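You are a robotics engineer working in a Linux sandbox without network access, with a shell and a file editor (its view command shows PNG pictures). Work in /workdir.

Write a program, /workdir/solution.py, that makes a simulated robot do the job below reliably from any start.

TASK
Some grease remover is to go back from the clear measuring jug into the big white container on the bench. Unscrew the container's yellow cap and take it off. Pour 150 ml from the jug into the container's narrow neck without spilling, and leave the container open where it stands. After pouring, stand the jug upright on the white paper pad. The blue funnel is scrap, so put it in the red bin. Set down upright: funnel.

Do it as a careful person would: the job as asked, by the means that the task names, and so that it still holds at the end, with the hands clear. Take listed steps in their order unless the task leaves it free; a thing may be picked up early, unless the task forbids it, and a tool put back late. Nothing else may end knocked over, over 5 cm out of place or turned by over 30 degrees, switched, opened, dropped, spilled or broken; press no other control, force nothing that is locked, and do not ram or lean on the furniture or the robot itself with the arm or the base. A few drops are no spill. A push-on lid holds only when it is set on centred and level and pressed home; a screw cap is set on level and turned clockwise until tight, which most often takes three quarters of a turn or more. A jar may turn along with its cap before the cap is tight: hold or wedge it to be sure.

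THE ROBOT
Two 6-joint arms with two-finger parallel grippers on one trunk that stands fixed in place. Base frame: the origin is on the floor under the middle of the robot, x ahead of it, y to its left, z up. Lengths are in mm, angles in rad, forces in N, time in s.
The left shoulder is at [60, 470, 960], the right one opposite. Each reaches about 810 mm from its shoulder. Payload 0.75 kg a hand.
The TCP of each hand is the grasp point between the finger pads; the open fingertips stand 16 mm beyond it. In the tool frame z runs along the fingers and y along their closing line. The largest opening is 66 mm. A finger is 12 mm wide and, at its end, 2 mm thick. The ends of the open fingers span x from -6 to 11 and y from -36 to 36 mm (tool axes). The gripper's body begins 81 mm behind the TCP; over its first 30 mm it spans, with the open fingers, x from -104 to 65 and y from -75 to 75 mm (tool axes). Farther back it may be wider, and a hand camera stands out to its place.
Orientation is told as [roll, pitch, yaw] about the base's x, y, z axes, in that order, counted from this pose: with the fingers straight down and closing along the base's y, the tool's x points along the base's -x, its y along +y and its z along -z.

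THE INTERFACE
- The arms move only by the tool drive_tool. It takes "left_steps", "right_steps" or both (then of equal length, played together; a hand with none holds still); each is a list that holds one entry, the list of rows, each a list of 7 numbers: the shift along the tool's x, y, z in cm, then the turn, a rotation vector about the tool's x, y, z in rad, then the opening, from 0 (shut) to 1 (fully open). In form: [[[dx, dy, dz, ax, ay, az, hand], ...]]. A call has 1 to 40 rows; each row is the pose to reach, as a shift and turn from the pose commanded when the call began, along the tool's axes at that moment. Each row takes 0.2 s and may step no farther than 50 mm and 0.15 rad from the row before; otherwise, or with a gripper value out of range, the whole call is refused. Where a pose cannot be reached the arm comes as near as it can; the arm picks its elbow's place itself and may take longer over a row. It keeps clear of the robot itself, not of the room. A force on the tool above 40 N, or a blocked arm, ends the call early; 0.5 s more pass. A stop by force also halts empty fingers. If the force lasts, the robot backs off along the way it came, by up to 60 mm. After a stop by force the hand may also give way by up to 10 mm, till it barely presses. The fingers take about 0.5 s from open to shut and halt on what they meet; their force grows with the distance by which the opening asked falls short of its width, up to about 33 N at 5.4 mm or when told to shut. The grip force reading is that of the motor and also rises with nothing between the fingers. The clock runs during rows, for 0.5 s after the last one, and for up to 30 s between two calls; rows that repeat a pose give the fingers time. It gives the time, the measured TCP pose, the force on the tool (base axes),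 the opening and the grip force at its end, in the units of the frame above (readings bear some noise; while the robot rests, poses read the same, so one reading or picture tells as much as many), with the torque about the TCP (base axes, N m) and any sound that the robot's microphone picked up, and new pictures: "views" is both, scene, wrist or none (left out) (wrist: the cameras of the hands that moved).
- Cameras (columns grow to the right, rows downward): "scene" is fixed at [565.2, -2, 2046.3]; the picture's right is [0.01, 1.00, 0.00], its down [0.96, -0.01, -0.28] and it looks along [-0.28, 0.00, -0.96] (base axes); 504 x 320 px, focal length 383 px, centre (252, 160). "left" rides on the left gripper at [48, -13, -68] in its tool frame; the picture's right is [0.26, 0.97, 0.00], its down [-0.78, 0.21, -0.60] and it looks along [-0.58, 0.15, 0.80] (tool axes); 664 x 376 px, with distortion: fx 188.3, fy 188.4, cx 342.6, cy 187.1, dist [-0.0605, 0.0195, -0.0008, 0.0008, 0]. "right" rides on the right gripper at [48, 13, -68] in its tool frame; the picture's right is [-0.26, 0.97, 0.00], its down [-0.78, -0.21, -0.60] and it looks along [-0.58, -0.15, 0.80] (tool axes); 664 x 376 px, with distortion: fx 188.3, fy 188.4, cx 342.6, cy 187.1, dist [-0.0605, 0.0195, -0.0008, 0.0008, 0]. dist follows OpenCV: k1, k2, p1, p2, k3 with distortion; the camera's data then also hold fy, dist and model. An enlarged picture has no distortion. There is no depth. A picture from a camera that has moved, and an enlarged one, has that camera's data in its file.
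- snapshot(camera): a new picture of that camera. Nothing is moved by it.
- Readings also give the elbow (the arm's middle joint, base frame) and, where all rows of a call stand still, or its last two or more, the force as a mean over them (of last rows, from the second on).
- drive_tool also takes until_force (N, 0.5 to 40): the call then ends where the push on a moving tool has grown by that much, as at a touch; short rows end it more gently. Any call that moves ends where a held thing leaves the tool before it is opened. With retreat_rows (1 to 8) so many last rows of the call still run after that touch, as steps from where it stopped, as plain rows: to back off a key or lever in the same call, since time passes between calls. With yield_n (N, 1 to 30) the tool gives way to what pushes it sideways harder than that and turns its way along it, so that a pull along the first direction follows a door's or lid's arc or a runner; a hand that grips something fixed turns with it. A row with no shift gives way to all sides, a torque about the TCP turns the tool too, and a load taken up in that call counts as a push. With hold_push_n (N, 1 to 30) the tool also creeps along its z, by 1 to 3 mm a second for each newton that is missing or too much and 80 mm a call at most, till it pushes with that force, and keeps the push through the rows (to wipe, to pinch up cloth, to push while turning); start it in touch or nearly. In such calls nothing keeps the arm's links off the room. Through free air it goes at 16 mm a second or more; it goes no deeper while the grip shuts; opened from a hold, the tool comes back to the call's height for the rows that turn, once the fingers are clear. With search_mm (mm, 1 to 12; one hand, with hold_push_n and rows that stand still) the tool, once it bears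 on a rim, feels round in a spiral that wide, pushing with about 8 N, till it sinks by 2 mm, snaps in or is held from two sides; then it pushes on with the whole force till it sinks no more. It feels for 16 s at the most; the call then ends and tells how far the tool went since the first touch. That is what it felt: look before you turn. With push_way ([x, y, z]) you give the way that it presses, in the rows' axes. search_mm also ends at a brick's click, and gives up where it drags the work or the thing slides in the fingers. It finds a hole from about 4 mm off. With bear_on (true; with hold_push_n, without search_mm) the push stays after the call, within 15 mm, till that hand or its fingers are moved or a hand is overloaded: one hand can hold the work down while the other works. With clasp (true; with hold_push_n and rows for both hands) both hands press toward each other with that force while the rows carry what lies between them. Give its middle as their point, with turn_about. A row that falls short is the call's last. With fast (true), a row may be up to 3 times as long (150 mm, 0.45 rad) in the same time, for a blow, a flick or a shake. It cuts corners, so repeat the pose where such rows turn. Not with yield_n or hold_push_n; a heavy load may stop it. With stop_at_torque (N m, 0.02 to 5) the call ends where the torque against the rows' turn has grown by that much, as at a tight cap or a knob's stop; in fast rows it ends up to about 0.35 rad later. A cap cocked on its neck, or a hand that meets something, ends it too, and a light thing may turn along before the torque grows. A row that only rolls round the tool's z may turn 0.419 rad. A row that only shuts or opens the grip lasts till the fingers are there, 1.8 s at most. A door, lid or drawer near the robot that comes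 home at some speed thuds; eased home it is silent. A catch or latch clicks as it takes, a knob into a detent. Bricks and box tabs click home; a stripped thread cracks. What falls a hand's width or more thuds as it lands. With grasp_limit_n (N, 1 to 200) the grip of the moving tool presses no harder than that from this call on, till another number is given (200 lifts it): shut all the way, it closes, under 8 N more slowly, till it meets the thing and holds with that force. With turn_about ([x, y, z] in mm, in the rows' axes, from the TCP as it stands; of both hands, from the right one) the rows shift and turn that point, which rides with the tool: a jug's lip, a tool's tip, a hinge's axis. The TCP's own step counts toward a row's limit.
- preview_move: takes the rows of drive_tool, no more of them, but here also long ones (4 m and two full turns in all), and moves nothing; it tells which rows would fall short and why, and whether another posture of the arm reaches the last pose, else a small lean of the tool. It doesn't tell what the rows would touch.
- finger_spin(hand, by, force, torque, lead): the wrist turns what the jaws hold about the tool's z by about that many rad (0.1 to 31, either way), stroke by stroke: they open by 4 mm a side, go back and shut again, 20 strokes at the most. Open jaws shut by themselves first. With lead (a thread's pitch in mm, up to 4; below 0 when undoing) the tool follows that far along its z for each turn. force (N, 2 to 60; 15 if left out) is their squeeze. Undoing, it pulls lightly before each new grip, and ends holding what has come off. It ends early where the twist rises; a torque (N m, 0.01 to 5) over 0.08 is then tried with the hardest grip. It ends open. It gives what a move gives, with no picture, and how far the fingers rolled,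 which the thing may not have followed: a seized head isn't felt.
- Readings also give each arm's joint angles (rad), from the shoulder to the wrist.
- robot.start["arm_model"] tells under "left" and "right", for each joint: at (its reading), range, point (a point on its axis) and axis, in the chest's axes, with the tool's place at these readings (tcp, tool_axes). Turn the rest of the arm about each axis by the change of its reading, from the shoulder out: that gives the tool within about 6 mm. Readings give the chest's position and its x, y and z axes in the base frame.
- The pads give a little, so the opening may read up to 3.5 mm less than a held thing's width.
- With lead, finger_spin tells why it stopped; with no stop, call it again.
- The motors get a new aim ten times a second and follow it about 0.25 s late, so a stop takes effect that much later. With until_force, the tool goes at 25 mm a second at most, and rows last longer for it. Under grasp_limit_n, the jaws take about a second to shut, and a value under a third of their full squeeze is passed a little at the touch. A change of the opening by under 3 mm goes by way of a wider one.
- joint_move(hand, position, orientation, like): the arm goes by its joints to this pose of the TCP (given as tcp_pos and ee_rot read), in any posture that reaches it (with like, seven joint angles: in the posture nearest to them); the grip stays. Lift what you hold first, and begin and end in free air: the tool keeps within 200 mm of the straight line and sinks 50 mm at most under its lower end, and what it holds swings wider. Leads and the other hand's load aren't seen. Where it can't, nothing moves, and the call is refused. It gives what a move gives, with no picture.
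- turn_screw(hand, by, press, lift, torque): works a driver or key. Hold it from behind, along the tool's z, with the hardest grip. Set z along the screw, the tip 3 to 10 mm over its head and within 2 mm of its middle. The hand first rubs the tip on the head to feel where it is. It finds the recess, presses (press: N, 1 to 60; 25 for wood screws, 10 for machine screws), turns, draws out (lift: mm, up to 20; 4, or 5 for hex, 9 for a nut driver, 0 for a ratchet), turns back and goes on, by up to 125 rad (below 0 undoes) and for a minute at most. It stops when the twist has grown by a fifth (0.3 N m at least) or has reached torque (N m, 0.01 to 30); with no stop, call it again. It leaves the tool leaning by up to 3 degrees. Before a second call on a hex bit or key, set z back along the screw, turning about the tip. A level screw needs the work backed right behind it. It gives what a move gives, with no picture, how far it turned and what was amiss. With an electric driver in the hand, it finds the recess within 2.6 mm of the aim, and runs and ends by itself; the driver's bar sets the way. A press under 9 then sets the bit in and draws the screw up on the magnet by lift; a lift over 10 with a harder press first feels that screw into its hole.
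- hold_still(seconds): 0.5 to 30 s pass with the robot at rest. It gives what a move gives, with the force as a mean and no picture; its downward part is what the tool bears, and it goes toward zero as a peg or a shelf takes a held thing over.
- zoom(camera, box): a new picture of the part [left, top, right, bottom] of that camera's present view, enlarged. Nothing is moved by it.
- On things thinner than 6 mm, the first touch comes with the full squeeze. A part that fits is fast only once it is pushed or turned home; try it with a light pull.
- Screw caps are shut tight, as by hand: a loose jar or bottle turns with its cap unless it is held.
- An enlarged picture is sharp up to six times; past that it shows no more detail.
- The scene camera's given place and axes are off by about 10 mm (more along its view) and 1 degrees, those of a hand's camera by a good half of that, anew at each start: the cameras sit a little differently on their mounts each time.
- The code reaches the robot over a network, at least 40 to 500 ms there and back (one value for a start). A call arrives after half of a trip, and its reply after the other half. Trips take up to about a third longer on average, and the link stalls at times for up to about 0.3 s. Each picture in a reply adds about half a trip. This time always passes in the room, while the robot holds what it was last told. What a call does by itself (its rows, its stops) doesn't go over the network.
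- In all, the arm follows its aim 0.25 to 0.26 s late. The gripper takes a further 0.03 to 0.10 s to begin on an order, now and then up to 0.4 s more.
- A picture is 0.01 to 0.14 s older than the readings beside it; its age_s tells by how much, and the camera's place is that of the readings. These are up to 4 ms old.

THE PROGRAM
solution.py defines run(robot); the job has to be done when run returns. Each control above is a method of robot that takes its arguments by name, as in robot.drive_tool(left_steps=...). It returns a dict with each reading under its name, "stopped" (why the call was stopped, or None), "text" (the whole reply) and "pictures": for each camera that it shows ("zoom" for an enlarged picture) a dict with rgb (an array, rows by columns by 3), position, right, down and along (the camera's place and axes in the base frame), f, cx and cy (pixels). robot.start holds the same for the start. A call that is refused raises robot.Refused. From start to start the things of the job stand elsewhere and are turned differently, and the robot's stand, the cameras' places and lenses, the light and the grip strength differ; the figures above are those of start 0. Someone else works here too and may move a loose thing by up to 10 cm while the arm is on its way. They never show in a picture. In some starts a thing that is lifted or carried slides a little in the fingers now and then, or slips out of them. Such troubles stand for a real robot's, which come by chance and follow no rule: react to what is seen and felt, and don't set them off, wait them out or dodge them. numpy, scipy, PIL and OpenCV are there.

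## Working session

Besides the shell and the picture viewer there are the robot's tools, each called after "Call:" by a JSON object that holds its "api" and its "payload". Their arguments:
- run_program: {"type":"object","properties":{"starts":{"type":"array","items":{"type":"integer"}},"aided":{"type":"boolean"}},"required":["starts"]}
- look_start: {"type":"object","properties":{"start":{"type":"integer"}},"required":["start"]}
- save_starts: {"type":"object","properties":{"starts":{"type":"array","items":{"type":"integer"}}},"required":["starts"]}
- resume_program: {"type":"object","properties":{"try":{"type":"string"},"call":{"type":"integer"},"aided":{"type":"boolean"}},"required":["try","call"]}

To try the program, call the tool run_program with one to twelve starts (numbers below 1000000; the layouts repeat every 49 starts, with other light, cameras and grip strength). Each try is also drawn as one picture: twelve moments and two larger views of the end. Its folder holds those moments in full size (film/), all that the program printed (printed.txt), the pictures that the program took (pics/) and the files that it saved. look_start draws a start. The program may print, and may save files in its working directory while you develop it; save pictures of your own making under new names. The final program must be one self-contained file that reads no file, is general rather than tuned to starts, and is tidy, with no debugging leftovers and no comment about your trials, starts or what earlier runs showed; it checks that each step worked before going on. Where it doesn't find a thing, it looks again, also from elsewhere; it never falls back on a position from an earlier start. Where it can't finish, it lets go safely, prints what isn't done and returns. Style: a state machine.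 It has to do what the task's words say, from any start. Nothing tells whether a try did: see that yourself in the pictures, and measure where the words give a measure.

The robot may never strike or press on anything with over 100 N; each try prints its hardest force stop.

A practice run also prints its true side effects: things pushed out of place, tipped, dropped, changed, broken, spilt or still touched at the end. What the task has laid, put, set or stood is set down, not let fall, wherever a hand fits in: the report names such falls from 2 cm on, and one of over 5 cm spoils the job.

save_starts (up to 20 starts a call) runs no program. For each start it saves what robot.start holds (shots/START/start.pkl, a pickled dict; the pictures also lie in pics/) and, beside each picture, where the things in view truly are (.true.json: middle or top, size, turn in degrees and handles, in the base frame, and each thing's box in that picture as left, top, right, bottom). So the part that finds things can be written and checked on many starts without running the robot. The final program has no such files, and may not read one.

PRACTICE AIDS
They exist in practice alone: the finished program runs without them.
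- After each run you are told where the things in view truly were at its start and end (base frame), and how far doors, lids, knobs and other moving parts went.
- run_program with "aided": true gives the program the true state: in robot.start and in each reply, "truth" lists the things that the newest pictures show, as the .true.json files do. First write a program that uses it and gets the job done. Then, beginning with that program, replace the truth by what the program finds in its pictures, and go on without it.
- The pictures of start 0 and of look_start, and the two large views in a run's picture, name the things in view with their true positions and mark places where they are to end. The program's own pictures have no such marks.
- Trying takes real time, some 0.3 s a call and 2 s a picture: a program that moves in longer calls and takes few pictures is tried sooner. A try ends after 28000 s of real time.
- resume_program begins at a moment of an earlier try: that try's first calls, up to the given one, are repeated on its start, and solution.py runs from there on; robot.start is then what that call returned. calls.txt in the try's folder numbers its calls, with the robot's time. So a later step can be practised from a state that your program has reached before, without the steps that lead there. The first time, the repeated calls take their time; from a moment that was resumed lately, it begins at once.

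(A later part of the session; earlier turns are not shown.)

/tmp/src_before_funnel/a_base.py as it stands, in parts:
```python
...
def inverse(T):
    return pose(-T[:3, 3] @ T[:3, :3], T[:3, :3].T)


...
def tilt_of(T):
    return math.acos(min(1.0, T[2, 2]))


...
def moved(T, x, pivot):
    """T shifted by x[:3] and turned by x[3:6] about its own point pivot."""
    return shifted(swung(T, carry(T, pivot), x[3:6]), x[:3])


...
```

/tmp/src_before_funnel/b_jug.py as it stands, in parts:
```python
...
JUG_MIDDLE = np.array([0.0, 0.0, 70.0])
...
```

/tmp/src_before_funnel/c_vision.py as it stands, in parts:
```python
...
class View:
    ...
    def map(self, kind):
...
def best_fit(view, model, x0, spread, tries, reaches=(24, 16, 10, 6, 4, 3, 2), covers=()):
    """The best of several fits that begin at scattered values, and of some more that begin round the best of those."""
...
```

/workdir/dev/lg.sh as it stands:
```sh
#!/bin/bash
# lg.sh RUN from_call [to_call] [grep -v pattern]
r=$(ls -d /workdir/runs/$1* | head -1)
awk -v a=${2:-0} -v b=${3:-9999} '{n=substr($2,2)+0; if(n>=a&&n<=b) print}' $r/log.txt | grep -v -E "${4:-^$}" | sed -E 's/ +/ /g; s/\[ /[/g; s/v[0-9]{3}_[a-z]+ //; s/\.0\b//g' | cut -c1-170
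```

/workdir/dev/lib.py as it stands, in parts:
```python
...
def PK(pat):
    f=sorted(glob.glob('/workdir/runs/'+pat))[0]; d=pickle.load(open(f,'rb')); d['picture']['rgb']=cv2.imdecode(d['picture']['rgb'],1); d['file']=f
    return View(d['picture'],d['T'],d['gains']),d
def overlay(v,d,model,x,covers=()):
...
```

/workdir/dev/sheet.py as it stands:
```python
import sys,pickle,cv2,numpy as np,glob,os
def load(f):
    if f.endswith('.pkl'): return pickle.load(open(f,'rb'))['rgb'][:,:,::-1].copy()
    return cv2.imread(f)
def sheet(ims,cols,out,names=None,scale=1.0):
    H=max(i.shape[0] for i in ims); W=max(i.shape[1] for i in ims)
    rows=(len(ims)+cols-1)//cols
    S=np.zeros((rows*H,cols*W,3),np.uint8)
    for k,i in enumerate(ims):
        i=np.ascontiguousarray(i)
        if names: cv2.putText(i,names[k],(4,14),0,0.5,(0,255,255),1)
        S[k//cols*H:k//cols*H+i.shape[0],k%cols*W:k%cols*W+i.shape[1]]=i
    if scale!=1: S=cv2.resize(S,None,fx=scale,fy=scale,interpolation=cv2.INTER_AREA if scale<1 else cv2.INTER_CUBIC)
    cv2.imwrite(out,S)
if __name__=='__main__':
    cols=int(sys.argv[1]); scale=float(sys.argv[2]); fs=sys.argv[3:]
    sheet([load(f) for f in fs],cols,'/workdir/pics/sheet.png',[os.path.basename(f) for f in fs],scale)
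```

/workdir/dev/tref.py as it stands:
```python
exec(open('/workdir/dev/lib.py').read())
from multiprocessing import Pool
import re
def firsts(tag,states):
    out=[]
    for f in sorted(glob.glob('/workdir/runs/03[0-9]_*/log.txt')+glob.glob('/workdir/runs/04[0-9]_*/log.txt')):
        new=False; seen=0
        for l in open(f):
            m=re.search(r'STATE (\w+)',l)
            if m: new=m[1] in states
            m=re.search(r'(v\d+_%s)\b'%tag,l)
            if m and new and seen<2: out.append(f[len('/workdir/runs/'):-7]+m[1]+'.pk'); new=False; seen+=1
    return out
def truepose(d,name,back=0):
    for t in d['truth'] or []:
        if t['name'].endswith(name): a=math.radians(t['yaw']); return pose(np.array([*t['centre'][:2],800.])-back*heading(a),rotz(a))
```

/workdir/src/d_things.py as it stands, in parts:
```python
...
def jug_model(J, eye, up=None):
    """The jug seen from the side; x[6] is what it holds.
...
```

Call:
{"api": "run_program", "payload": {"starts": [68,52,75,83,86,60,53,58,61,76], "aided": true}}

```text
start 68: the program ran to its end; ended at 113 s after 62 calls; force stops 0; side effects: none; picture: runs/038_start68/film.png
truly, at the start (base frame, mm): grease remover container middle [307.0, 52.0, 941.0], turned -10.0 degrees; measuring jug middle [326.0, -275.0, 872.0], turned -94.0 degrees; inspection pad middle [526.0, -158.0, 804.0], turned -168.0 degrees; funnel middle [393.0, 319.0, 862.0], turned -36.0 degrees; reject bin top [505.0, 42.0, 804.0], turned 0.0 degrees; steel ring middle [607.0, 490.0, 893.0], turned -20.0 degrees; air valve middle [592.0, -450.0, 860.0], turned to 0.0 degrees (shut 0.0, open 90.0); lid middle [307.0, 52.0, 1075.0], turned -10.0 degrees
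truly, at the end (base frame, mm): grease remover container middle [307.0, 52.0, 941.0], turned -10.0 degrees; measuring jug middle [326.0, -275.0, 872.0], turned -94.0 degrees; inspection pad middle [526.0, -158.0, 804.0], turned -168.0 degrees; funnel middle [504.0, 55.0, 866.0], turned -45.0 degrees
truly, parts that move: air valve turns from 0 (shut) to 90 (open) degrees: 0 at the start, 0 to 0 on the way, 0 at the end; gauge platen slides from 0 (shut) to 55 (open) mm: -0 at the start, -0 to -0 on the way, -0 at the end; height gauge lever turns from 0 (shut) to 60 (open) degrees: -0 at the start, -0 to -0 on the way, -0 at the end; height gauge zero button slides from 0 (shut) to 4 (open) mm: -0 at the start, -0 to -0 on the way, -0 at the end; gauge start button slides from 0 (shut) to 4 (open) mm: -0 at the start, -0 to -0 on the way, -0 at the end; mastering button slides from 0 (shut) to 4 (open) mm: -0 at the start, -0 to -0 on the way, -0 at the end; tool drawer slides from 0 (shut) to 360 (open) mm: 0 at the start, 0 to 0 on the way, 0 at the end
Poured 0 ml
ml None 310.0 real 225

start 52: the program ran to its end; ended at 112 s after 60 calls; force stops 0; side effects: none; picture: runs/038_start52/film.png
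truly, at the start (base frame, mm): grease remover container middle [380.0, 0.0, 941.0], turned 90.0 degrees; measuring jug middle [395.0, -270.0, 872.0], turned 81.0 degrees; inspection pad middle [570.0, -256.0, 804.0], turned 0.0 degrees; funnel middle [400.0, 234.0, 862.0], turned 21.0 degrees; reject bin top [535.0, -40.0, 804.0], turned 0.0 degrees; steel ring middle [657.0, 440.0, 893.0], turned -20.0 degrees
truly, at the end (base frame, mm): grease remover container middle [380.0, 0.0, 941.0], turned 90.0 degrees; measuring jug middle [395.0, -270.0, 872.0], turned 81.0 degrees; inspection pad middle [570.0, -256.0, 804.0], turned 0.0 degrees; funnel middle [541.0, -13.0, 866.0], turned -65.0 degrees; reject bin top [535.0, -40.0, 804.0], turned 0.0 degrees
truly, parts that move: gauge platen slides from 0 (shut) to 55 (open) mm: -0 at the start, -0 to -0 on the way, -0 at the end; height gauge lever turns from 0 (shut) to 60 (open) degrees: -0 at the start, -0 to -0 on the way, -0 at the end; height gauge zero button slides from 0 (shut) to 4 (open) mm: -0 at the start, -0 to -0 on the way, -0 at the end; gauge start button slides from 0 (shut) to 4 (open) mm: -0 at the start, -0 to -0 on the way, -0 at the end; mastering button slides from 0 (shut) to 4 (open) mm: -0 at the start, -0 to -0 on the way, -0 at the end; tool drawer slides from 0 (shut) to 360 (open) mm: 0 at the start, 0 to 0 on the way, 0 at the end
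Poured 0 ml
ml None 310.0 real 218

start 75: the program ran to its end; ended at 112 s after 60 calls; force stops 0; side effects: none; picture: runs/038_start75/film.png
truly, at the start (base frame, mm): grease remover container middle [437.0, 59.0, 941.0], turned 92.0 degrees; measuring jug middle [447.0, -224.0, 872.0], turned -50.0 degrees; inspection pad middle [652.0, -237.0, 804.0], turned -89.0 degrees; funnel middle [517.0, 264.0, 862.0], turned -18.0 degrees; reject bin top [605.0, 34.0, 804.0], turned 0.0 degrees; lid middle [437.0, 59.0, 1075.0], turned 92.0 degrees
truly, at the end (base frame, mm): grease remover container middle [437.0, 59.0, 941.0], turned 92.0 degrees; measuring jug middle [447.0, -224.0, 872.0], turned -50.0 degrees; inspection pad middle [652.0, -237.0, 804.0], turned -89.0 degrees; funnel middle [603.0, 59.0, 866.0], turned -87.0 degrees; reject bin top [605.0, 34.0, 804.0], turned 0.0 degrees
truly, parts that move: gauge platen slides from 0 (shut) to 55 (open) mm: -0 at the start, -0 to -0 on the way, -0 at the end; height gauge lever turns from 0 (shut) to 60 (open) degrees: -0 at the start, -0 to -0 on the way, -0 at the end; tool drawer slides from 0 (shut) to 360 (open) mm: 0 at the start, 0 to 0 on the way, 0 at the end; belt speed dial turns from 0 (shut) to 120 (open) degrees: 60 at the start, 60 to 60 on the way, 60 at the end
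Poured 0 ml
ml None 310.0 real 172

start 83: the program ran to its end; ended at 94 s after 61 calls; force stops 0; side effects: none; picture: runs/038_start83/film.png
truly, at the start (base frame, mm): grease remover container middle [421.0, 50.0, 941.0], turned 90.0 degrees; measuring jug middle [403.0, -217.0, 872.0], turned 13.0 degrees; inspection pad middle [570.0, -388.0, 804.0], turned -13.0 degrees; funnel middle [516.0, 277.0, 862.0], turned -109.0 degrees; reject bin top [576.0, 10.0, 804.0], turned 0.0 degrees; lid middle [421.0, 50.0, 1075.0], turned 90.0 degrees
truly, at the end (base frame, mm): grease remover container middle [421.0, 50.0, 941.0], turned 90.0 degrees; measuring jug middle [403.0, -217.0, 872.0], turned 13.0 degrees; inspection pad middle [570.0, -388.0, 804.0], turned -13.0 degrees; funnel middle [573.0, 42.0, 866.0], turned -121.0 degrees; reject bin top [576.0, 15.0, 804.0], turned 1.0 degrees
truly, parts that move: gauge platen slides from 0 (shut) to 55 (open) mm: -0 at the start, -0 to -0 on the way, -0 at the end; height gauge lever turns from 0 (shut) to 60 (open) degrees: -0 at the start, -0 to -0 on the way, -0 at the end; tool drawer slides from 0 (shut) to 360 (open) mm: 0 at the start, 0 to 0 on the way, 0 at the end; belt speed dial turns from 0 (shut) to 120 (open) degrees: 60 at the start, 60 to 60 on the way, 60 at the end
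Poured 0 ml
ml None 310.0 real 175

start 86: the program ran to its end; ended at 101 s after 60 calls; force stops 0; side effects: none; picture: runs/038_start86/film.png
truly, at the start (base frame, mm): grease remover container middle [400.0, 32.0, 941.0], turned 90.0 degrees; measuring jug middle [376.0, -297.0, 872.0], turned 157.0 degrees; inspection pad middle [606.0, -252.0, 804.0], turned -79.0 degrees; funnel middle [554.0, 261.0, 862.0], turned 7.0 degrees; reject bin top [555.0, -8.0, 804.0], turned 0.0 degrees; steel ring middle [657.0, 440.0, 893.0], turned -20.0 degrees
truly, at the end (base frame, mm): grease remover container middle [400.0, 32.0, 941.0], turned 90.0 degrees; measuring jug middle [376.0, -297.0, 872.0], turned 157.0 degrees; inspection pad middle [606.0, -252.0, 804.0], turned -79.0 degrees; funnel middle [558.0, 17.0, 866.0], turned -82.0 degrees; reject bin top [555.0, -8.0, 804.0], turned 0.0 degrees
truly, parts that move: gauge platen slides from 0 (shut) to 55 (open) mm: -0 at the start, -0 to -0 on the way, -0 at the end; height gauge lever turns from 0 (shut) to 60 (open) degrees: -0 at the start, -0 to -0 on the way, -0 at the end; height gauge zero button slides from 0 (shut) to 4 (open) mm: -0 at the start, -0 to -0 on the way, -0 at the end; gauge start button slides from 0 (shut) to 4 (open) mm: -0 at the start, -0 to -0 on the way, -0 at the end; mastering button slides from 0 (shut) to 4 (open) mm: -0 at the start, -0 to -0 on the way, -0 at the end; tool drawer slides from 0 (shut) to 360 (open) mm: 0 at the start, 0 to 0 on the way, 0 at the end
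Poured 0 ml
ml None 310.0 real 179

start 60: the program ran to its end; ended at 93 s after 56 calls; force stops 0; side effects: none; picture: runs/038_start60/film.png
truly, at the start (base frame, mm): grease remover container middle [339.0, 97.0, 941.0], turned 84.0 degrees; measuring jug middle [363.0, -242.0, 872.0], turned -48.0 degrees; inspection pad middle [568.0, -171.0, 804.0], turned 158.0 degrees; funnel middle [445.0, 302.0, 862.0], turned -99.0 degrees; reject bin top [555.0, 40.0, 804.0], turned 0.0 degrees; lid middle [339.0, 97.0, 1075.0], turned 84.0 degrees; steel ring middle [657.0, 490.0, 893.0], turned -20.0 degrees
truly, at the end (base frame, mm): grease remover container middle [339.0, 97.0, 941.0], turned 84.0 degrees; measuring jug middle [363.0, -242.0, 872.0], turned -48.0 degrees; inspection pad middle [568.0, -171.0, 804.0], turned 158.0 degrees; funnel middle [556.0, 61.0, 866.0], turned -80.0 degrees; reject bin top [555.0, 40.0, 804.0], turned 0.0 degrees
truly, parts that move: gauge platen slides from 0 (shut) to 55 (open) mm: -0 at the start, -0 to -0 on the way, -0 at the end; height gauge lever turns from 0 (shut) to 60 (open) degrees: -0 at the start, -0 to -0 on the way, -0 at the end; height gauge zero button slides from 0 (shut) to 4 (open) mm: -0 at the start, -0 to -0 on the way, -0 at the end; gauge start button slides from 0 (shut) to 4 (open) mm: -0 at the start, -0 to -0 on the way, -0 at the end; mastering button slides from 0 (shut) to 4 (open) mm: -0 at the start, -0 to -0 on the way, -0 at the end; tool drawer slides from 0 (shut) to 360 (open) mm: 0 at the start, 0 to 0 on the way, 0 at the end
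Poured 0 ml
ml None 310.0 real 183

start 53: the program ran to its end; ended at 133 s after 63 calls; force stops 0; side effects: none; picture: runs/038_start53/film.png
truly, at the start (base frame, mm): grease remover container middle [284.0, 100.0, 941.0], turned 90.0 degrees; measuring jug middle [284.0, -165.0, 872.0], turned -90.0 degrees; inspection pad middle [438.0, -141.0, 804.0], turned -177.0 degrees; funnel middle [408.0, 296.0, 862.0], turned -145.0 degrees; reject bin top [439.0, 60.0, 804.0], turned 0.0 degrees; lid middle [284.0, 100.0, 1075.0], turned 90.0 degrees; steel ring middle [607.0, 540.0, 893.0], turned -20.0 degrees; air valve middle [592.0, -400.0, 860.0], turned to 0.0 degrees (shut 0.0, open 90.0)
truly, at the end (base frame, mm): grease remover container middle [284.0, 100.0, 941.0], turned 90.0 degrees; measuring jug middle [284.0, -165.0, 872.0], turned -90.0 degrees; inspection pad middle [438.0, -141.0, 804.0], turned -177.0 degrees; funnel middle [432.0, 69.0, 866.0], turned -135.0 degrees; reject bin top [439.0, 60.0, 804.0], turned 0.0 degrees
truly, parts that move: air valve turns from 0 (shut) to 90 (open) degrees: 0 at the start, 0 to 0 on the way, 0 at the end; gauge platen slides from 0 (shut) to 55 (open) mm: -0 at the start, -0 to -0 on the way, -0 at the end; height gauge lever turns from 0 (shut) to 60 (open) degrees: -0 at the start, -0 to -0 on the way, -0 at the end; height gauge zero button slides from 0 (shut) to 4 (open) mm: -0 at the start, -0 to -0 on the way, -0 at the end; tool drawer slides from 0 (shut) to 360 (open) mm: 0 at the start, 0 to 0 on the way, 0 at the end; gauge start button slides from 0 (shut) to 4 (open) mm: -0 at the start, -0 to -0 on the way, -0 at the end; mastering button slides from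 0 (shut) to 4 (open) mm: -0 at the start, -0 to -0 on the way, -0 at the end; reset button slides from 0 (shut) to 4 (open) mm: -0 at the start, -0 to -0 on the way, -0 at the end
#13 take_funnel: Setback: the funnel is not where it was
Poured 0 ml
ml None 310.0 real 252

start 58: the program ran to its end; ended at 108 s after 50 calls; force stops 0; side effects: none; picture: runs/038_start58/film.png
truly, at the start (base frame, mm): grease remover container middle [285.0, 50.0, 941.0], turned 90.0 degrees; measuring jug middle [338.0, -225.0, 872.0], turned 21.0 degrees; inspection pad middle [454.0, -397.0, 804.0], turned -10.0 degrees; funnel middle [368.0, 278.0, 862.0], turned 145.0 degrees; reject bin top [440.0, 10.0, 804.0], turned 0.0 degrees; steel ring middle [607.0, 490.0, 893.0], turned -20.0 degrees; air valve middle [592.0, -450.0, 860.0], turned to 0.0 degrees (shut 0.0, open 90.0); lid middle [285.0, 50.0, 1075.0], turned 90.0 degrees
truly, at the end (base frame, mm): grease remover container middle [285.0, 50.0, 941.0], turned 90.0 degrees; measuring jug middle [338.0, -225.0, 872.0], turned 21.0 degrees; inspection pad middle [454.0, -397.0, 804.0], turned -10.0 degrees; funnel middle [437.0, 37.0, 866.0], turned 118.0 degrees
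truly, parts that move: air valve turns from 0 (shut) to 90 (open) degrees: 0 at the start, 0 to 0 on the way, 0 at the end; gauge platen slides from 0 (shut) to 55 (open) mm: -0 at the start, -0 to -0 on the way, -0 at the end; height gauge lever turns from 0 (shut) to 60 (open) degrees: -0 at the start, -0 to -0 on the way, -0 at the end; height gauge zero button slides from 0 (shut) to 4 (open) mm: -0 at the start, -0 to -0 on the way, -0 at the end; gauge start button slides from 0 (shut) to 4 (open) mm: -0 at the start, -0 to -0 on the way, -0 at the end; tool drawer slides from 0 (shut) to 360 (open) mm: 0 at the start, 0 to 0 on the way, 0 at the end
Poured 0 ml
ml None 310.0 real 180

start 61: the program ran to its end; ended at 113 s after 66 calls; force stops 0; side effects: none; picture: runs/038_start61/film.png
truly, at the start (base frame, mm): grease remover container middle [360.0, 0.0, 941.0], turned 90.0 degrees; measuring jug middle [350.0, -287.0, 872.0], turned -85.0 degrees; inspection pad middle [527.0, -269.0, 804.0], turned -13.0 degrees; funnel middle [523.0, 193.0, 862.0], turned 8.0 degrees; reject bin top [515.0, -40.0, 804.0], turned 0.0 degrees; steel ring middle [657.0, 440.0, 893.0], turned -20.0 degrees
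truly, at the end (base frame, mm): grease remover container middle [360.0, 0.0, 941.0], turned 90.0 degrees; measuring jug middle [350.0, -287.0, 872.0], turned -85.0 degrees; inspection pad middle [527.0, -269.0, 804.0], turned -13.0 degrees; funnel middle [518.0, -9.0, 866.0], turned -64.0 degrees; reject bin top [515.0, -40.0, 804.0], turned 0.0 degrees
truly, parts that move: gauge platen slides from 0 (shut) to 55 (open) mm: -0 at the start, -0 to -0 on the way, -0 at the end; height gauge lever turns from 0 (shut) to 60 (open) degrees: -0 at the start, -0 to -0 on the way, -0 at the end; height gauge zero button slides from 0 (shut) to 4 (open) mm: -0 at the start, -0 to -0 on the way, -0 at the end; tool drawer slides from 0 (shut) to 360 (open) mm: 0 at the start, 0 to 0 on the way, 0 at the end; gauge start button slides from 0 (shut) to 4 (open) mm: -0 at the start, -0 to -0 on the way, -0 at the end; mastering button slides from 0 (shut) to 4 (open) mm: -0 at the start, -0 to -0 on the way, -0 at the end
Poured 0 ml
ml None 310.0 real 214

start 76: the program ran to its end; ended at 97 s after 57 calls; force stops 0; side effects: none; picture: runs/038_start76/film.png
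truly, at the start (base frame, mm): grease remover container middle [284.0, 0.0, 941.0], turned 90.0 degrees; measuring jug middle [291.0, -298.0, 872.0], turned -85.0 degrees; inspection pad middle [462.0, -469.0, 804.0], turned -69.0 degrees; funnel middle [365.0, 198.0, 862.0], turned -30.0 degrees; reject bin top [439.0, -40.0, 804.0], turned 0.0 degrees; steel ring middle [607.0, 440.0, 893.0], turned -20.0 degrees; air valve middle [592.0, -500.0, 860.0], turned to 0.0 degrees (shut 0.0, open 90.0)
truly, at the end (base frame, mm): grease remover container middle [284.0, 0.0, 941.0], turned 90.0 degrees; measuring jug middle [291.0, -298.0, 872.0], turned -85.0 degrees; inspection pad middle [462.0, -469.0, 804.0], turned -69.0 degrees; funnel middle [452.0, -12.0, 866.0], turned -62.0 degrees; reject bin top [439.0, -40.0, 804.0], turned 0.0 degrees
truly, parts that move: air valve turns from 0 (shut) to 90 (open) degrees: 0 at the start, 0 to 0 on the way, 0 at the end; gauge platen slides from 0 (shut) to 55 (open) mm: -0 at the start, -0 to -0 on the way, -0 at the end; height gauge lever turns from 0 (shut) to 60 (open) degrees: -0 at the start, -0 to -0 on the way, -0 at the end; tool drawer slides from 0 (shut) to 360 (open) mm: 0 at the start, 0 to 0 on the way, 0 at the end; gauge start button slides from 0 (shut) to 4 (open) mm: -0 at the start, -0 to -0 on the way, -0 at the end; mastering button slides from 0 (shut) to 4 (open) mm: -0 at the start, -0 to -0 on the way, -0 at the end
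Poured 0 ml
ml None 310.0 real 205
```

```bash
cd /workdir; for d in runs/038_*; do echo -n "$(basename $d): "; awk '/STATE bin_funnel/{on=1;next} /STATE/{on=0} on' $d/log.txt | grep "examine scene" | sed -E 's/.*examine scene (\w+) \(([^ ]+) ([^ ]+) [^)]*\) -> ([^ ]+) \(([^ ]+) ([^ ]+) [^ ]+ ([^ ]+).*/\1 \4 \5,\6,\7/' | awk '$1=="bin"{printf "B%s(%s) ",$2,$3} $1=="funnel"{printf "F%s ",$2}'; echo; done; dev/lg.sh 038_start53 0 24; dev/lg.sh 038_start83 17 60 "examine"
```

```text
038_start52: B0.69(535,-38,y-0) F0.92 B0.69(535,-38,y-0) F0.91 B0.68(535,-38,y-0) F0.86 B0.66(535,-38,y-0) F0.88 
038_start53: B0.69(440,60,y-0) F0.83 B0.69(440,60,y-0) F0.87 B0.69(440,60,y-0) F0.81 B0.65(440,60,y-0) F0.80 
038_start58: B0.48(440,12,y0) F0.64 B0.47(440,12,y-0) F0.65 B0.46(440,12,y0) F0.63 B0.46(440,12,y-0) F0.60 
038_start60: B0.61(555,40,y-0) F0.65 B0.62(555,40,y-0) F0.65 B0.62(555,40,y-0) F0.64 B0.51(556,39,y0) F0.72 
038_start61: B0.62(515,-35,y-0) F0.88 B0.63(515,-35,y-0) F0.83 B0.61(515,-35,y-0) F0.84 B0.59(515,-35,y-0) F0.82 
038_start68: B0.61(505,43,y0) F0.67 B0.62(505,43,y0) F0.63 B0.61(505,43,y0) F0.72 B0.67(506,43,y0) F0.77 
038_start75: B0.68(605,34,y-0) F0.64 B0.66(605,34,y-0) F0.62 B0.65(605,34,y-0) F0.66 B0.65(605,34,y-0) F0.75 
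038_start76: B0.60(440,-40,y-0) F0.67 B0.62(440,-39,y-0) F0.63 B0.62(440,-39,y-0) F0.69 B0.59(440,-39,y-0) F0.78 
038_start83: B0.55(574,11,y-0) F0.85 B0.57(574,11,y0) F0.86 B0.54(574,11,y-0) F0.88 B0.50(574,12,y-0) F0.84 
038_start86: B0.76(555,-6,y-0) F0.69 B0.74(555,-6,y-0) F0.62 B0.73(555,-6,y-0) F0.64 B0.73(555,-6,y-0) F0.66 
 0 #0 STATE survey cpu 5 real 0
 7.9 #2 mv left [249. 628. 1150.] err [0.5 -0.1 -4.4] 0.8deg w 66 F [7.5, 6, 9.5] bend 1.51
 10.9 #4 mv right [251. -628. 1151.] err [2.5 0.8 -4.1] 0.9deg w 66 F [9.2, -5.9, 10.6] bend 1.51
 10.9 #6 examine scene container (284 100 800 y0 t0) -> 0.82 (283 99 800 y90 t0) container=[284, 100, 941] y90 t0
 10.9 #7 examine scene open container (284 100 800 y0 t0) -> 0.59 (283 99 800 y90 t0) container=[284, 100, 941] y90 t0
 10.9 #8 examine scene jug (284 -152 800 y0 t0) -> 0.74 (284 -149 800 y-90 t0) jug=[284, -165, 872] y-90 t0
 10.9 #9 examine scene pad (444 -132 800 y0 t0) -> 1.00 (438 -141 800 y3 t0) pad=[438, -141, 804] y-177 t0
 10.9 #10 examine scene funnel (412 296 800 y0 t0) -> 0.91 (416 301 800 y-145 t0) funnel=[408, 296, 862] y-145 t0
 10.9 #11 examine scene bin (452 60 800 y0 t0) -> 0.87 (440 61 800 y-0 t0) bin=[439, 60, 804] y0 tNone
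 10.9 #11 STATE choose cpu 16 real 49
 10.9 #11 STATE take_funnel cpu 16 real 49
 10.9 #11 plan take the funnel left 4.9
 38.8 #12 mv left [423. 337. 977.] err [0.2 -0.9 -1.3] 0.5deg w 40.1 F [-2.2, 0.9, 3] bend 1.57
 38.8 #13 refine left funnel 0.03 d [3.79 8.86 4.08] (420 311 804 y-145 t0.9) funnel=[476, 273, 862] y-140 t0
 38.8 #13 SETBACK the funnel is not where it was
 38.8 #13 STATE survey cpu 28 real 85
 46.1 #14 mv left [248. 629. 1157.] err [-0.5 0.1 2. ] 0.3deg w 40.1 F [2, 0.2, -8.8] bend 1.50
 46.1 #16 examine scene container (283 99 800 y90 t0) -> 0.82 (283 99 800 y90 t0) container=[284, 100, 941] y90 t0
 46.1 #17 examine scene open container (283 99 800 y90 t0) -> 0.59 (283 99 800 y90 t0) container=[284, 100, 941] y90 t0
 46.1 #18 examine scene jug (284 -149 800 y-90 t0) -> 0.72 (284 -149 800 y-90 t0) jug=[284, -165, 872] y-90 t0
 46.1 #19 examine scene pad (438 -141 800 y3 t0) -> 1.00 (438 -141 800 y3 t0) pad=[438, -141, 804] y-177 t0
 46.1 #20 examine scene funnel (416 301 800 y-145 t0) -> 0.19 (423 301 800 y-82 t0) funnel=[476, 273, 862] y-140 t0
 46.1 #21 examine scene funnel (476 272 800 y0 t0) -> 0.89 (484 279 800 y-140 t0) funnel=[476, 273, 862] y-140 t0
 46.1 #22 examine scene bin (440 61 800 y-0 t0) -> 0.87 (440 61 800 y-0 t0) bin=[439, 60, 804] y0 tNone
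 46.1 #22 STATE choose cpu 39 real 133
 46.1 #22 STATE take_funnel cpu 39 real 133
 46.1 #22 plan take the funnel left 5.4
 73.3 #23 mv left [486. 317. 978.] err [-1.3 0.5 -0.9] 0.2deg w 40.1 F [-14, 2.6, -1] bend 1.32
 73.3 #24 refine left funnel 0.82 d [1.94 -4.36 8.05] (486 272 808 y-142 t3.2) funnel=[476, 273, 862] y-140 t0
 34.8 #17 refine left funnel 0.85 d [1.77 0.84 0.02] (512 280 798 y-114 t1.6) funnel=[516, 277, 862] y-109 t0
 36.9 #18 mv left [512. 277. 916.] err [0.6 0.7 1.1] 0.4deg w 40 F [-13.4, 3.2, 2.6] bend 1.69
 38.4 #19 grip left [514. 276. 915.] err [1.9 -0.3 0.2] 0.3deg w 13.2 F [-14.7, 2.5, 1.2] bend 1.69
 40 #20 mv left [509. 276. 946.] err [-2.4 -0.9 -9. ] 1.4deg w 13.2 F [0, -0.4, -9.3] bend 1.66
 40 #20 STATE choose cpu 22 real 71
 40 #20 STATE bin_funnel cpu 22 real 71
 40 #20 plan put the funnel in the bin left 22.7
 44.9 #21 mv left [568. 88. 1096.] err [0.2 1.8 10.9] 1.3deg w 13.2 F [-15, 7.7, -0.4] bend 0.93
 47.7 #24 mv left [565. 82. 1086.] err [0.2 -1. 0.8] 0.2deg w 13.2 F [2, 0, 5] bend 0.93
 50.7 #27 mv left [565. 77. 1055.] err [-1.2 1.4 -3.3] 0.7deg w 13.2 F [2.1, -0.3, 5] bend 0.95
 51.5 #28 mv left [566. 76. 1055.] err [-0. -0.3 -3.8] 0.4deg w 13.2 F [-13.6, 6.3, 0.2] bend 0.95
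 52.4 #29 mv left [567. 75. 1057.] err [0.1 0. -0.9] 0.1deg w 13.2 F [-14.7, 6.4, -0.7] bend 0.95
 55.2 #32 mv left [567. 70. 1037.] err [0.7 -0.3 6. ] 0.7deg w 13.2 F [-20.3, 10.6, -2.3] bend 0.92
 56.2 #33 mv left [566. 71. 1033.] err [-0.1 -0.6 0.4] 0.3deg w 13.2 F [-15.8, 7.8, 0] bend 0.92
 60 #36 mv left [569. 59. 975.] err [-0.1 0.8 -1.8] 0.4deg w 13.2 F [-19.5, 10.2, -0.5] bend 0.90
 61.4 #37 mv left [571. 46. 959.] err [-1.1 0.4 -1.3] 0.3deg w 13.2 F [-22.6, 13.1, -1.7] bend 0.77
 62.6 #38 mv left [573. 45. 952.] err [1. -0.6 1.5] 0.7deg w 13.2 F [-0.3, 1.2, 5.2] bend 0.78
 63.5 #39 mv left [573. 44. 948.] err [1.1 -1.1 1.3] 0.7deg w 13.2 F [3.8, -1.5, 5.6] bend 0.78
 64.3 #40 mv left [573. 44. 944.] err [1.1 -1.2 1.2] 0.5deg w 13.2 F [4.7, -0.6, 5.5] bend 0.79
 65.2 #41 mv left [573. 44. 940.] err [1.4 -1.3 1.6] 0.6deg w 13.2 F [3.9, -0.2, 4.8] bend 0.79
 66 #42 mv left [573. 44. 936.] err [1.4 -1.4 1.4] 0.6deg w 13.2 F [4.3, -0.8, 5.2] bend 0.79
 66.9 #43 mv left [573. 44. 933.] err [1.5 -1.6 2.3] 0.6deg w 13.2 F [3.9, -1.5, 4.9] bend 0.80
 67.7 #44 mv left [573. 44. 928.] err [1.6 -1.6 2.1] 0.6deg w 13.2 F [3.7, -1.5, 5.2] bend 0.80
 68.6 #45 mv left [574. 44. 924.] err [1.9 -1.6 1.9] 0.7deg w 13.2 F [4.4, -0.6, 6] bend 0.81
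 69.4 #46 mv left [573. 43. 919.] err [1.1 -2.5 1.1] 0.6deg w 13.2 F [3.3, -1.2, 5.7] bend 0.81
 70.3 #47 mv left [573. 43. 918.] err [0.8 -2.7 3.7] 0.8deg w 13.2 F [5, -1.4, 7.6] bend 0.82
 71.2 #48 mv left [573. 42. 917.] err [1.1 -3.2 6.9] 1.0deg w 13.2 F [1.3, 0.7, 7.3] bend 0.82
 72 #49 mv left [573. 42. 916.] err [1.2 -3.7 10. ] 1.2deg w 13.2 F [2.9, -0.9, 8.2] bend 0.82
 73.1 #50 mv left [573. 41. 916.] err [1.2 -3.9 4.1] 1.1deg w 13 F [6.3, -4.7, 2.3] bend 0.82
 74.5 #51 grip left [572. 43. 913.] err [0.3 -2. 1.3] 0.5deg w 27.1 F [-3.3, 1.6, 0] bend 0.82
 75.8 #52 mv left [569. 70. 934.] err [1.3 3. -16.7] 1.4deg w 27.1 F [22.9, -11, -3.7] bend 0.90
 75.8 #52 STATE survey cpu 28 real 137
 77.3 #53 mv left [561. 124. 974.] err [0.9 1.1 2.1] 0.7deg w 27.1 F [22.3, -9.9, -2.9] bend 1.05
 83.5 #54 mv left [242. 623. 1162.] err [-5.8 -5.4 7.7] 1.5deg w 27.1 F [9, 6.1, 9.4] bend 1.50
```

```bash
cd /workdir; grep -n STATE runs/036_start28/log.txt | cut -c1-60 | sed -n 7,16p; dev/lg.sh 036_start28 100 290 "mv|grip" | cut -c1-120 | sed -E 's/jug=.*//'
```

```text
71: 133.1 #66 STATE survey cpu 23 real 263
81: 141.7 #76 STATE choose cpu 31 real 303
82: 141.7 #76 STATE take_jug cpu 31 real 303
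83: 141.7 #76 STATE swivel_jug cpu 31 real 303
94: 174.8 #86 STATE survey cpu 35 real 346
105: 184.1 #97 STATE choose cpu 45 real 400
106: 184.1 #97 STATE take_jug cpu 45 real 400
115: 219.4 #106 STATE choose cpu 51 real 443
116: 219.4 #106 STATE pour cpu 51 real 443
250: 346.2 #237 STATE survey cpu 86 real 1680
 203.6 #100 gauge 0.74 ml 305.6 d [-6.19 0.86 1.07] (336 -247 801 y-44 t0.8) 
 210.6 #102 gauge 0.60 ml 306.2 d [5.62 -2.99 -0.99] (342 -251 800 y-43 t1.7) 
 219.4 #106 STATE choose cpu 51 real 443
 219.4 #106 STATE pour cpu 51 real 443
 219.4 #106 plan pour right 3.2
 225.1 #108 top 0.57 [0.62 8.98 18.5 ] [0.28 2.23] v108_top
 225.1 #109 neck 0.98 [-1.57 8.78 17.2 ] [0.6 1.97] container=[307, 31, 941] y-103 t0
 238.7 #111 neck 0.98 [-0.65 7.49 18.3 ] [0.6 1.97] container=[307, 31, 941] y-103 t0
 238.7 #112 JUG 0.72 ml 299.4 (305.6) tilt 18.45 head -698 roll 3.3 lip [-53.1 -4.3 93.6] 
 246.4 #114 JUG 0.75 ml 305.6 (305.6) tilt 22.49 head -644 roll -0.2 lip [-56.7 -0.8 65.8] 
 247.9 #116 JUG 0.74 ml 303.9 (305.6) tilt 24.16 head -622 roll -0.4 lip [-54.4 -0.2 61.2] 
 249.2 #118 JUG 0.73 ml 305.6 (305.6) tilt 24.20 head -621 roll -0.2 lip [-54.5 -1. 62.6] 
 251.2 #120 JUG 0.70 ml 309.2 (305.6) tilt 32.67 head -498 roll -0.5 lip [-43.9 -1.2 59. ] 
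 253.1 #122 JUG 0.68 ml 307 (305.6) tilt 39.51 head -385 roll -1.2 lip [-28.7 -1.9 47.1] 
 255.1 #124 JUG 0.71 ml 311 (305.6) tilt 45.45 head -272 roll 1.2 lip [-13.2 1.9 44.6] 
 257.3 #126 JUG 0.74 ml 297.1 (305.6) tilt 54.97 head -54 roll 0.2 lip [-4.2 0.5 33.7] 
 257.3 #127 neck 0.98 [-1.35 7.01 18.26] [0.6 1.97] container=[307, 31, 941] y-103 t0
 257.3 #128 JUG 0.68 ml 294.6 (305.6) tilt 55.28 head -47 roll 0.1 lip [-3.3 -0.1 33.5] 
 259.2 #130 JUG 0.66 ml 294.1 (305.6) tilt 56.42 head -21 roll 0.5 lip [-3.7 0.6 33.2] 
 260.3 #132 JUG 0.71 ml 295.9 (304.6) tilt 57.61 head 4 roll -0.7 lip [-2.5 4. 32.7] 
 261.3 #134 JUG 0.65 ml 292.9 (303.8) tilt 58.94 head 31 roll -0.6 lip [-4.1 2.8 32.3] 
 262.4 #136 JUG 0.64 ml 289.3 (301.4) tilt 60.11 head 53 roll 0.6 lip [-4.6 0.7 35. ] 
 263.6 #138 JUG 0.66 ml 286.6 (293.2) tilt 61.19 head 66 roll -0.4 lip [-5.4 3.4 31.8] 
 264.7 #140 JUG 0.73 ml 283.2 (286.6) tilt 61.39 head 63 roll -0.1 lip [-2.6 3.7 33.6] 
 265.8 #142 JUG 0.59 ml 262.4 (283.2) tilt 62.22 head 75 roll 0.2 lip [-5.3 2.1 33.8] 
 267.6 #144 JUG 0.68 ml 244.3 (263.9) tilt 62.93 head 69 roll 0.3 lip [-4.5 0.4 30.5] 
 269 #146 JUG 0.70 ml 236.7 (244.3) tilt 63.94 head 67 roll 1.1 lip [-1.4 0.5 32.3] 
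 270.1 #148 JUG 0.66 ml 227.8 (236.7) tilt 64.04 head 62 roll 0.9 lip [-2.3 0.4 32.3] 
 271.1 #150 JUG 0.69 ml 217.9 (227.8) tilt 65.73 head 81 roll 1 lip [-4.6 1.2 28.6] 
 272.2 #152 JUG 0.63 ml 224.1 (217.9) tilt 64.21 head 46 roll 2.2 lip [-0.6 -1.3 35. ] 
 273.3 #154 JUG 0.66 ml 217.9 (221.9) tilt 65.43 head 70 roll 1.2 lip [-2.6 1.5 29.4] 
 274.3 #156 JUG 0.68 ml 204 (217.9) tilt 65.66 head 70 roll 1.5 lip [-2.9 0.6 30.4] 
 275.4 #158 JUG 0.57 ml 196.2 (204) tilt 66.70 head 73 roll 2.1 lip [-3.2 -0.4 31.9] 
 276.4 #160 JUG 0.55 ml 182.8 (196.2) tilt 68.59 head 93 roll 1.6 lip [-4. -0.7 31.3] 
 277.5 #162 JUG 0.72 ml 163.1 (182.8) tilt 66.81 head 53 roll 1.9 lip [-3.6 -0.2 30.7] 
 278.8 #164 JUG 0.54 ml 162.2 (174.5) tilt 68.44 head 69 roll 1.5 lip [-4.1 0.9 30.9] 
 279.9 #166 JUG 0.60 ml 149.8 (162.2) tilt 68.06 head 51 roll 1.4 lip [-2.2 -0.1 31. ] 
 280.9 #168 JUG 0.57 ml 147.2 (154.6) tilt 68.04 head 43 roll 1.5 lip [-1.9 -0.5 31.6] 
 288.9 #173 JUG 0.75 ml 167.5 (150.4) tilt 22.52 head -799 roll 2.2 lip [-58.5 1.4 67.3] 
 290.6 #175 JUG 0.78 ml 169.9 (150.4) tilt 24.32 head -775 roll 0.2 lip [-56.9 -2.8 62.2] 
 291.9 #177 JUG 0.76 ml 172.1 (150.4) tilt 24.15 head -777 roll 0.2 lip [-55.1 -1.2 63. ] 
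 294.1 #179 JUG 0.79 ml 173.9 (169.9) tilt 33.09 head -628 roll -0.2 lip [-37.1 1. 56.7] 
 296.2 #181 JUG 0.77 ml 174.7 (169.9) tilt 42.19 head -472 roll -0.1 lip [-22.7 -0.2 45.3] 
 298.4 #183 JUG 0.70 ml 172.7 (169.9) tilt 52.47 head -248 roll -0.2 lip [-7.8 -2. 35.5] 
 300.6 #185 JUG 0.75 ml 165.5 (169.9) tilt 62.01 head -42 roll -1.9 lip [-1.9 2.1 31.6] 
 300.6 #186 neck 0.96 [-1.43 7.08 18.15] [0.6 1.97] container=[307, 31, 941] y-103 t0
 300.6 #187 JUG 0.70 ml 163.3 (169.9) tilt 62.11 head -40 roll -2.1 lip [-1.5 2.5 31.5] 
 302.5 #189 JUG 0.72 ml 156.4 (169.9) tilt 63.45 head -16 roll -1.6 lip [-3.3 1.6 32. ] 
 303.6 #191 JUG 0.71 ml 164 (168.9) tilt 64.56 head 3 roll -1 lip [-2.2 1.2 32.9] 
 304.7 #193 JUG 0.58 ml 155 (168.2) tilt 65.42 head 16 roll -0.8 lip [-3.4 0.5 32.9] 
 305.8 #195 JUG 0.58 ml 147.9 (166.5) tilt 67.17 head 42 roll -1.3 lip [-3.2 1.1 31.8] 
 306.9 #197 JUG 0.58 ml 149.9 (162.3) tilt 68.57 head 59 roll -1.8 lip [-3.3 2.9 30.5] 
 308 #199 JUG 0.56 ml 145 (151.8) tilt 68.59 head 48 roll -0.9 lip [-2.9 0.3 34.2] 
 315.9 #204 JUG 0.68 ml 162.9 (145.3) tilt 22.98 head -798 roll 1.8 lip [-56.9 5.5 67.6] 
 317.7 #206 JUG 0.73 ml 167.3 (145.3) tilt 24.23 head -781 roll -0.5 lip [-55.4 -2. 60.3] 
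 319.1 #208 JUG 0.71 ml 165.1 (145.3) tilt 24.27 head -780 roll -0.2 lip [-54.9 -2. 61.6] 
 321.3 #210 JUG 0.77 ml 168.7 (165.1) tilt 32.66 head -639 roll 1.7 lip [-40.1 -3.2 58. ] 
 323.7 #212 JUG 0.77 ml 169.9 (165.1) tilt 43.04 head -461 roll 0.6 lip [-24.5 -3.2 45.7] 
 325.9 #214 JUG 0.75 ml 170.4 (165.1) tilt 52.31 head -257 roll -0 lip [-6.8 -0.3 34.6] 
 328.2 #216 JUG 0.74 ml 164.5 (165.1) tilt 61.82 head -51 roll -1.8 lip [-1.7 1.9 31.4] 
 328.2 #217 neck 0.96 [-1.49 7.08 18.21] [0.6 1.97] container=[307, 31, 941] y-103 t0
 328.2 #218 JUG 0.71 ml 157.6 (165.1) tilt 62.01 head -47 roll -2 lip [-1.9 2. 31.9] 
 330.3 #220 JUG 0.74 ml 159.7 (165.1) tilt 63.35 head -22 roll -1.6 lip [-2.9 1.9 31.8] 
 331.4 #222 JUG 0.77 ml 155.6 (164.1) tilt 64.47 head -4 roll -0.9 lip [-3.1 1.2 32.8] 
 332.5 #224 JUG 0.71 ml 153.7 (163.5) tilt 65.46 head 12 roll -0.3 lip [-3.3 0.1 33.9] 
 333.6 #226 JUG 0.58 ml 151.5 (162.1) tilt 67.57 head 44 roll -0.6 lip [-2.3 1.3 31.2] 
 334.7 #228 JUG 0.59 ml 140.5 (157.3) tilt 68.54 head 53 roll -1.6 lip [-4.5 2.5 31.6] 
 342.9 #233 JUG 0.73 ml 163.2 (148.9) tilt 22.61 head -799 roll 0.7 lip [-56.3 5. 62.5] 
 344.5 #235 JUG 0.74 ml 166.8 (148.9) tilt 24.15 head -779 roll 2.1 lip [-57.2 -2.8 71. ] 
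 346.2 #237 JUG 0.78 ml 166.7 (148.9) tilt 24.18 head -778 roll -0.2 lip [-56.8 -4.4 58.5] 
 346.2 #237 SETBACK too little has been poured
 346.2 #237 STATE survey cpu 86 real 1680
 352.3 #238 plan hold the load aside right 1.5
 358 #241 examine scene container (307 31 800 y-103 t0) -> 0.47 (307 31 800 y-103 t0) container=[307, 31, 941] y-103 t0
 358 #242 examine scene open container (307 31 800 y-103 t0) -> 0.58 (307 31 800 y-103 t0) container=[307, 31, 941] y-10
 358 #243 examine scene pad (517 -267 800 y-5 t0) -> 1.00 (518 -267 800 y-5 t0) pad=[518, -268, 804] y175 t0
 358 #244 examine scene funnel (335 228 800 y17 t0) -> 0.94 (335 228 800 y17 t0) funnel=[344, 232, 862] y16 t0
 358 #245 examine scene bin (506 -20 800 y-0 t0) -> 0.77 (506 -19 800 y-0 t0) bin=[505, -19, 804] y0 tNone
 358 #246 examine scene cap (484 194 800 y32 t0) -> 0.99 (484 194 800 y32 t0) 
 358 #246 STATE choose cpu 91 real 1714
 358 #246 STATE pour cpu 91 real 1714
 358 #246 plan pour right 5.1
 373.4 #249 top 0.57 [26.1 -5.27 15.34] [-1.22 2.41] v249_top
 380.2 #251 top 0.51 [26.79 -3.41 13.52] [-1.02 2.11] v251_top
 380.2 #252 neck 0.91 [24.84 -5.8 12.36] [-0.97 2.08] container=[307, 31, 941] y-103 t0
 391.7 #254 neck 0.97 [26.43 -5.93 13. ] [-0.97 2.08] container=[307, 31, 941] y-103 t0
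 391.7 #255 JUG 0.82 ml 167.1 (166.7) tilt 24.31 head -759 roll 2.3 lip [-67. 5.5 91.1] 
 398.2 #257 JUG 0.83 ml 167.8 (166.7) tilt 24.17 head -760 roll 0.2 lip [-68.9 3. 77.5] 
 399.7 #259 JUG 0.85 ml 166.7 (166.7) tilt 24.01 head -763 roll -0.9 lip [-66.9 -1.7 67.3] 
 401.2 #261 JUG 0.84 ml 167.6 (166.7) tilt 24.37 head -758 roll -0.8 lip [-66.9 -1.7 64.7] 
 403.4 #263 JUG 0.81 ml 167.7 (167.6) tilt 32.40 head -640 roll 1.4 lip [-52.7 1.7 73. ] 
 405.5 #265 JUG 0.76 ml 169.8 (167.6) tilt 43.78 head -444 roll 0.6 lip [-35.7 1.1 53.3] 
 407.4 #267 JUG 0.78 ml 167.9 (167.6) tilt 51.67 head -269 roll 0.5 lip [-19.3 1.8 44.2] 
 409.6 #269 JUG 0.78 ml 161.3 (167.6) tilt 62.03 head -44 roll -0.2 lip [-4. 2.8 32.9] 
 409.6 #270 neck 0.96 [25.92 -5.95 14.15] [-0.97 2.08] container=[307, 31, 941] y-103 t0
 409.6 #271 JUG 0.77 ml 157 (167.6) tilt 62.07 head -43 roll -0.2 lip [-4. 2.5 31.7] 
 411.5 #273 JUG 0.81 ml 160.2 (167.6) tilt 63.21 head -22 roll 0.6 lip [-3.4 1.4 32.8] 
 412.6 #275 JUG 0.80 ml 159.7 (166.6) tilt 64.27 head -5 roll 1 lip [-3.1 1.3 33.1] 
 413.7 #277 JUG 0.82 ml 160.9 (166.1) tilt 64.99 head 7 roll 1.8 lip [-2.2 0.5 33.9] 
 414.8 #279 JUG 0.58 ml 146.6 (165.1) tilt 66.93 head 37 roll -0.7 lip [-4.4 2. 31.4] 
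 415.9 #281 JUG 0.58 ml 143.2 (161.9) tilt 68.18 head 53 roll -0.8 lip [-2.7 2.7 33.1] 
 416.9 #283 JUG 0.79 ml 157.6 (153.7) tilt 67.99 head 42 roll 0.6 lip [-3.4 2.8 33.3] 
 418 #285 JUG 0.77 ml 152.8 (157.6) tilt 69.01 head 60 roll 1.2 lip [-4.9 2. 32.6] 
 419.1 #287 JUG 0.83 ml 144.3 (152.8) tilt 68.98 head 55 roll 1.7 lip [-3.5 1.2 33.4] 
```

```bash
cd /workdir; cat > dev/tjug.py <<'E'
exec(open('/workdir/dev/tref.py').read())
def items():
    out=[]
    for f in sorted(glob.glob('/workdir/runs/%s*/log.txt'%sys.argv[1])):
        for l in open(f):
            m=re.search(r'JUG (\S+) ml (\S+) \((\S+)\) tilt (\S+).*(v\d+_jug)',l)
            if m and float(m[4])>float(sys.argv[2]): out.append((f[len('/workdir/runs/'):-7]+m[5]+'.pk',float(m[1]),float(m[2]),float(m[4])))
    return out
VARS=eval(sys.argv[3])
def go(it):
    v,d=PK(it[0]); out=[]
    for reach,sw,tries,reaches in VARS:
        t=time.process_time(); model=jug_model(d['guess'],v.p,d['frame'][:3,2]); v.maps={}
        sc,x=best_fit(v,model,[0]*6+[d['ml']],[reach]*3+[sw]*3+[30],tries,reaches,d['covers'])
        out.append((sc,x[6],math.degrees(tilt_of(inverse(d['frame'])@moved(d['guess'],x,JUG_MIDDLE))),time.process_time()-t))
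    return it,out
if __name__=='__main__':
    R=Pool(2).map(go,items())
    if len(sys.argv)>4:
        for it,out in R: print(it[0][4:-7],'%.2f %.0f %.1f'%it[1:],*['%.2f %.0f %.1f'%o[:3] for o in out],sep=' | ')
    A=np.array([o for _,o in R]); top=A[:,:,0].max(1); ref=A[np.arange(len(A)),A[:,:,0].argmax(1)]
    for k,var in enumerate(VARS): print(var,'n',len(A),'worse by .08: %d'%(A[:,k,0]<top-.08).sum(),'ml off>6: %d'%(np.abs(A[:,k,1]-ref[:,1])>6).sum(),'time %.2f'%A[:,k,3].mean())
E
python3 dev/tjug.py 036_start28 65 "[(4,4/180,3,(16,10,10,6,6,4,3,2)),(4,4/180,8,(16,10,10,6,6,4,3,2)),(4,4/180,6,(10,6,6,4,3,2)),(4,4/180,24,(10,6,6,4,3,2))]" v
```

```text
start28/v150 | 0.69 218 65.7 | 0.69 218 65.7 | 0.69 218 65.7 | 0.69 218 65.7 | 0.69 218 65.7
start28/v154 | 0.66 218 65.4 | 0.66 218 65.4 | 0.66 218 65.4 | 0.66 218 65.4 | 0.66 218 65.4
start28/v156 | 0.68 204 65.7 | 0.69 201 65.7 | 0.68 203 65.7 | 0.69 203 65.7 | 0.69 196 65.7
start28/v158 | 0.57 196 66.7 | 0.55 196 66.8 | 0.63 198 66.8 | 0.66 199 66.9 | 0.66 199 66.9
start28/v160 | 0.55 183 68.6 | 0.61 162 68.4 | 0.55 183 68.6 | 0.55 182 68.6 | 0.55 182 68.6
start28/v162 | 0.72 163 66.8 | 0.72 163 66.8 | 0.72 163 66.8 | 0.72 163 66.8 | 0.73 164 66.9
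start28/v164 | 0.54 162 68.4 | 0.53 159 68.8 | 0.61 169 68.2 | 0.66 171 68.3 | 0.67 171 68.3
start28/v166 | 0.60 150 68.1 | 0.59 149 68.1 | 0.60 150 68.1 | 0.72 161 67.5 | 0.64 160 67.4
start28/v168 | 0.57 147 68.0 | 0.57 146 68.0 | 0.58 147 68.0 | 0.61 115 67.4 | 0.58 148 68.1
start28/v193 | 0.58 155 65.4 | 0.58 155 65.4 | 0.69 159 65.5 | 0.60 156 65.4 | 0.72 160 65.6
start28/v195 | 0.58 148 67.2 | 0.58 148 67.2 | 0.58 148 67.2 | 0.64 130 66.7 | 0.73 160 66.7
start28/v197 | 0.58 150 68.6 | 0.58 150 68.6 | 0.58 150 68.5 | 0.66 157 67.9 | 0.72 163 67.9
start28/v199 | 0.56 145 68.6 | 0.56 145 68.6 | 0.56 145 68.6 | 0.56 145 68.6 | 0.61 160 68.3
start28/v224 | 0.71 154 65.5 | 0.71 154 65.5 | 0.72 154 65.5 | 0.73 154 65.6 | 0.73 155 65.5
start28/v226 | 0.58 152 67.6 | 0.56 151 67.6 | 0.58 152 67.6 | 0.67 162 66.9 | 0.72 163 67.0
start28/v228 | 0.59 140 68.5 | 0.59 140 68.5 | 0.59 140 68.5 | 0.59 140 68.5 | 0.59 140 68.5
start28/v279 | 0.58 147 66.9 | 0.58 147 66.9 | 0.58 147 66.9 | 0.80 159 66.4 | 0.79 159 66.4
start28/v281 | 0.58 143 68.2 | 0.58 143 68.2 | 0.58 143 68.2 | 0.79 159 67.4 | 0.79 159 67.4
start28/v283 | 0.79 158 68.0 | 0.79 158 68.0 | 0.79 158 68.0 | 0.79 158 68.0 | 0.79 158 68.0
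start28/v285 | 0.77 153 69.0 | 0.76 153 69.0 | 0.77 153 69.0 | 0.76 153 69.0 | 0.77 153 69.0
start28/v287 | 0.83 144 69.0 | 0.83 144 69.0 | 0.83 144 69.0 | 0.84 144 68.9 | 0.83 144 69.0
(4, 0.022222222222222223, 3, (16, 10, 10, 6, 6, 4, 3, 2)) n 21 worse by .08: 9 ml off>6: 9 time 0.23
(4, 0.022222222222222223, 8, (16, 10, 10, 6, 6, 4, 3, 2)) n 21 worse by .08: 6 ml off>6: 10 time 0.65
(4, 0.022222222222222223, 6, (10, 6, 6, 4, 3, 2)) n 21 worse by .08: 2 ml off>6: 5 time 0.40
(4, 0.022222222222222223, 24, (10, 6, 6, 4, 3, 2)) n 21 worse by .08: 1 ml off>6: 2 time 1.61
```

```bash
cd /workdir; cat > /tmp/o.py <<'E'
exec(open('/workdir/dev/tref.py').read())
fs=[]
for n in (279,228):
    v,d=PK('036_start28/v%d_jug.pk'%n); model=jug_model(d['guess'],v.p,d['frame'][:3,2])
    for k,(tries,reaches) in enumerate([(3,(16,10,10,6,6,4,3,2)),(60,(6,6,4,3,2))]):
        sc,x=best_fit(v,model,[0]*6+[d['ml']],[4]*3+[4/180]*3+[30],tries,reaches,d['covers']); print(n,sc,x.round(3))
        fs.append('/tmp/o%d_%d.png'%(n,k)); cv2.imwrite(fs[-1],overlay(v,d,model,x,d['covers']))
os.system('python3 dev/sheet.py 2 1.15 '+' '.join(fs))
E
python3 /tmp/o.py
```

```text
279 0.57792447137636 [  1.105   1.589   2.08   -0.027   0.025   0.009 146.974]
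279 0.802045624485086 [ -0.011   0.075   0.923   0.003  -0.001   0.    158.652]
228 0.5893659899131125 [ -0.027  -0.24    0.742  -0.011   0.02    0.007 140.379]
228 0.7529981041703676 [ -0.715  -0.754  -0.479   0.013  -0.     -0.002 152.937]
```

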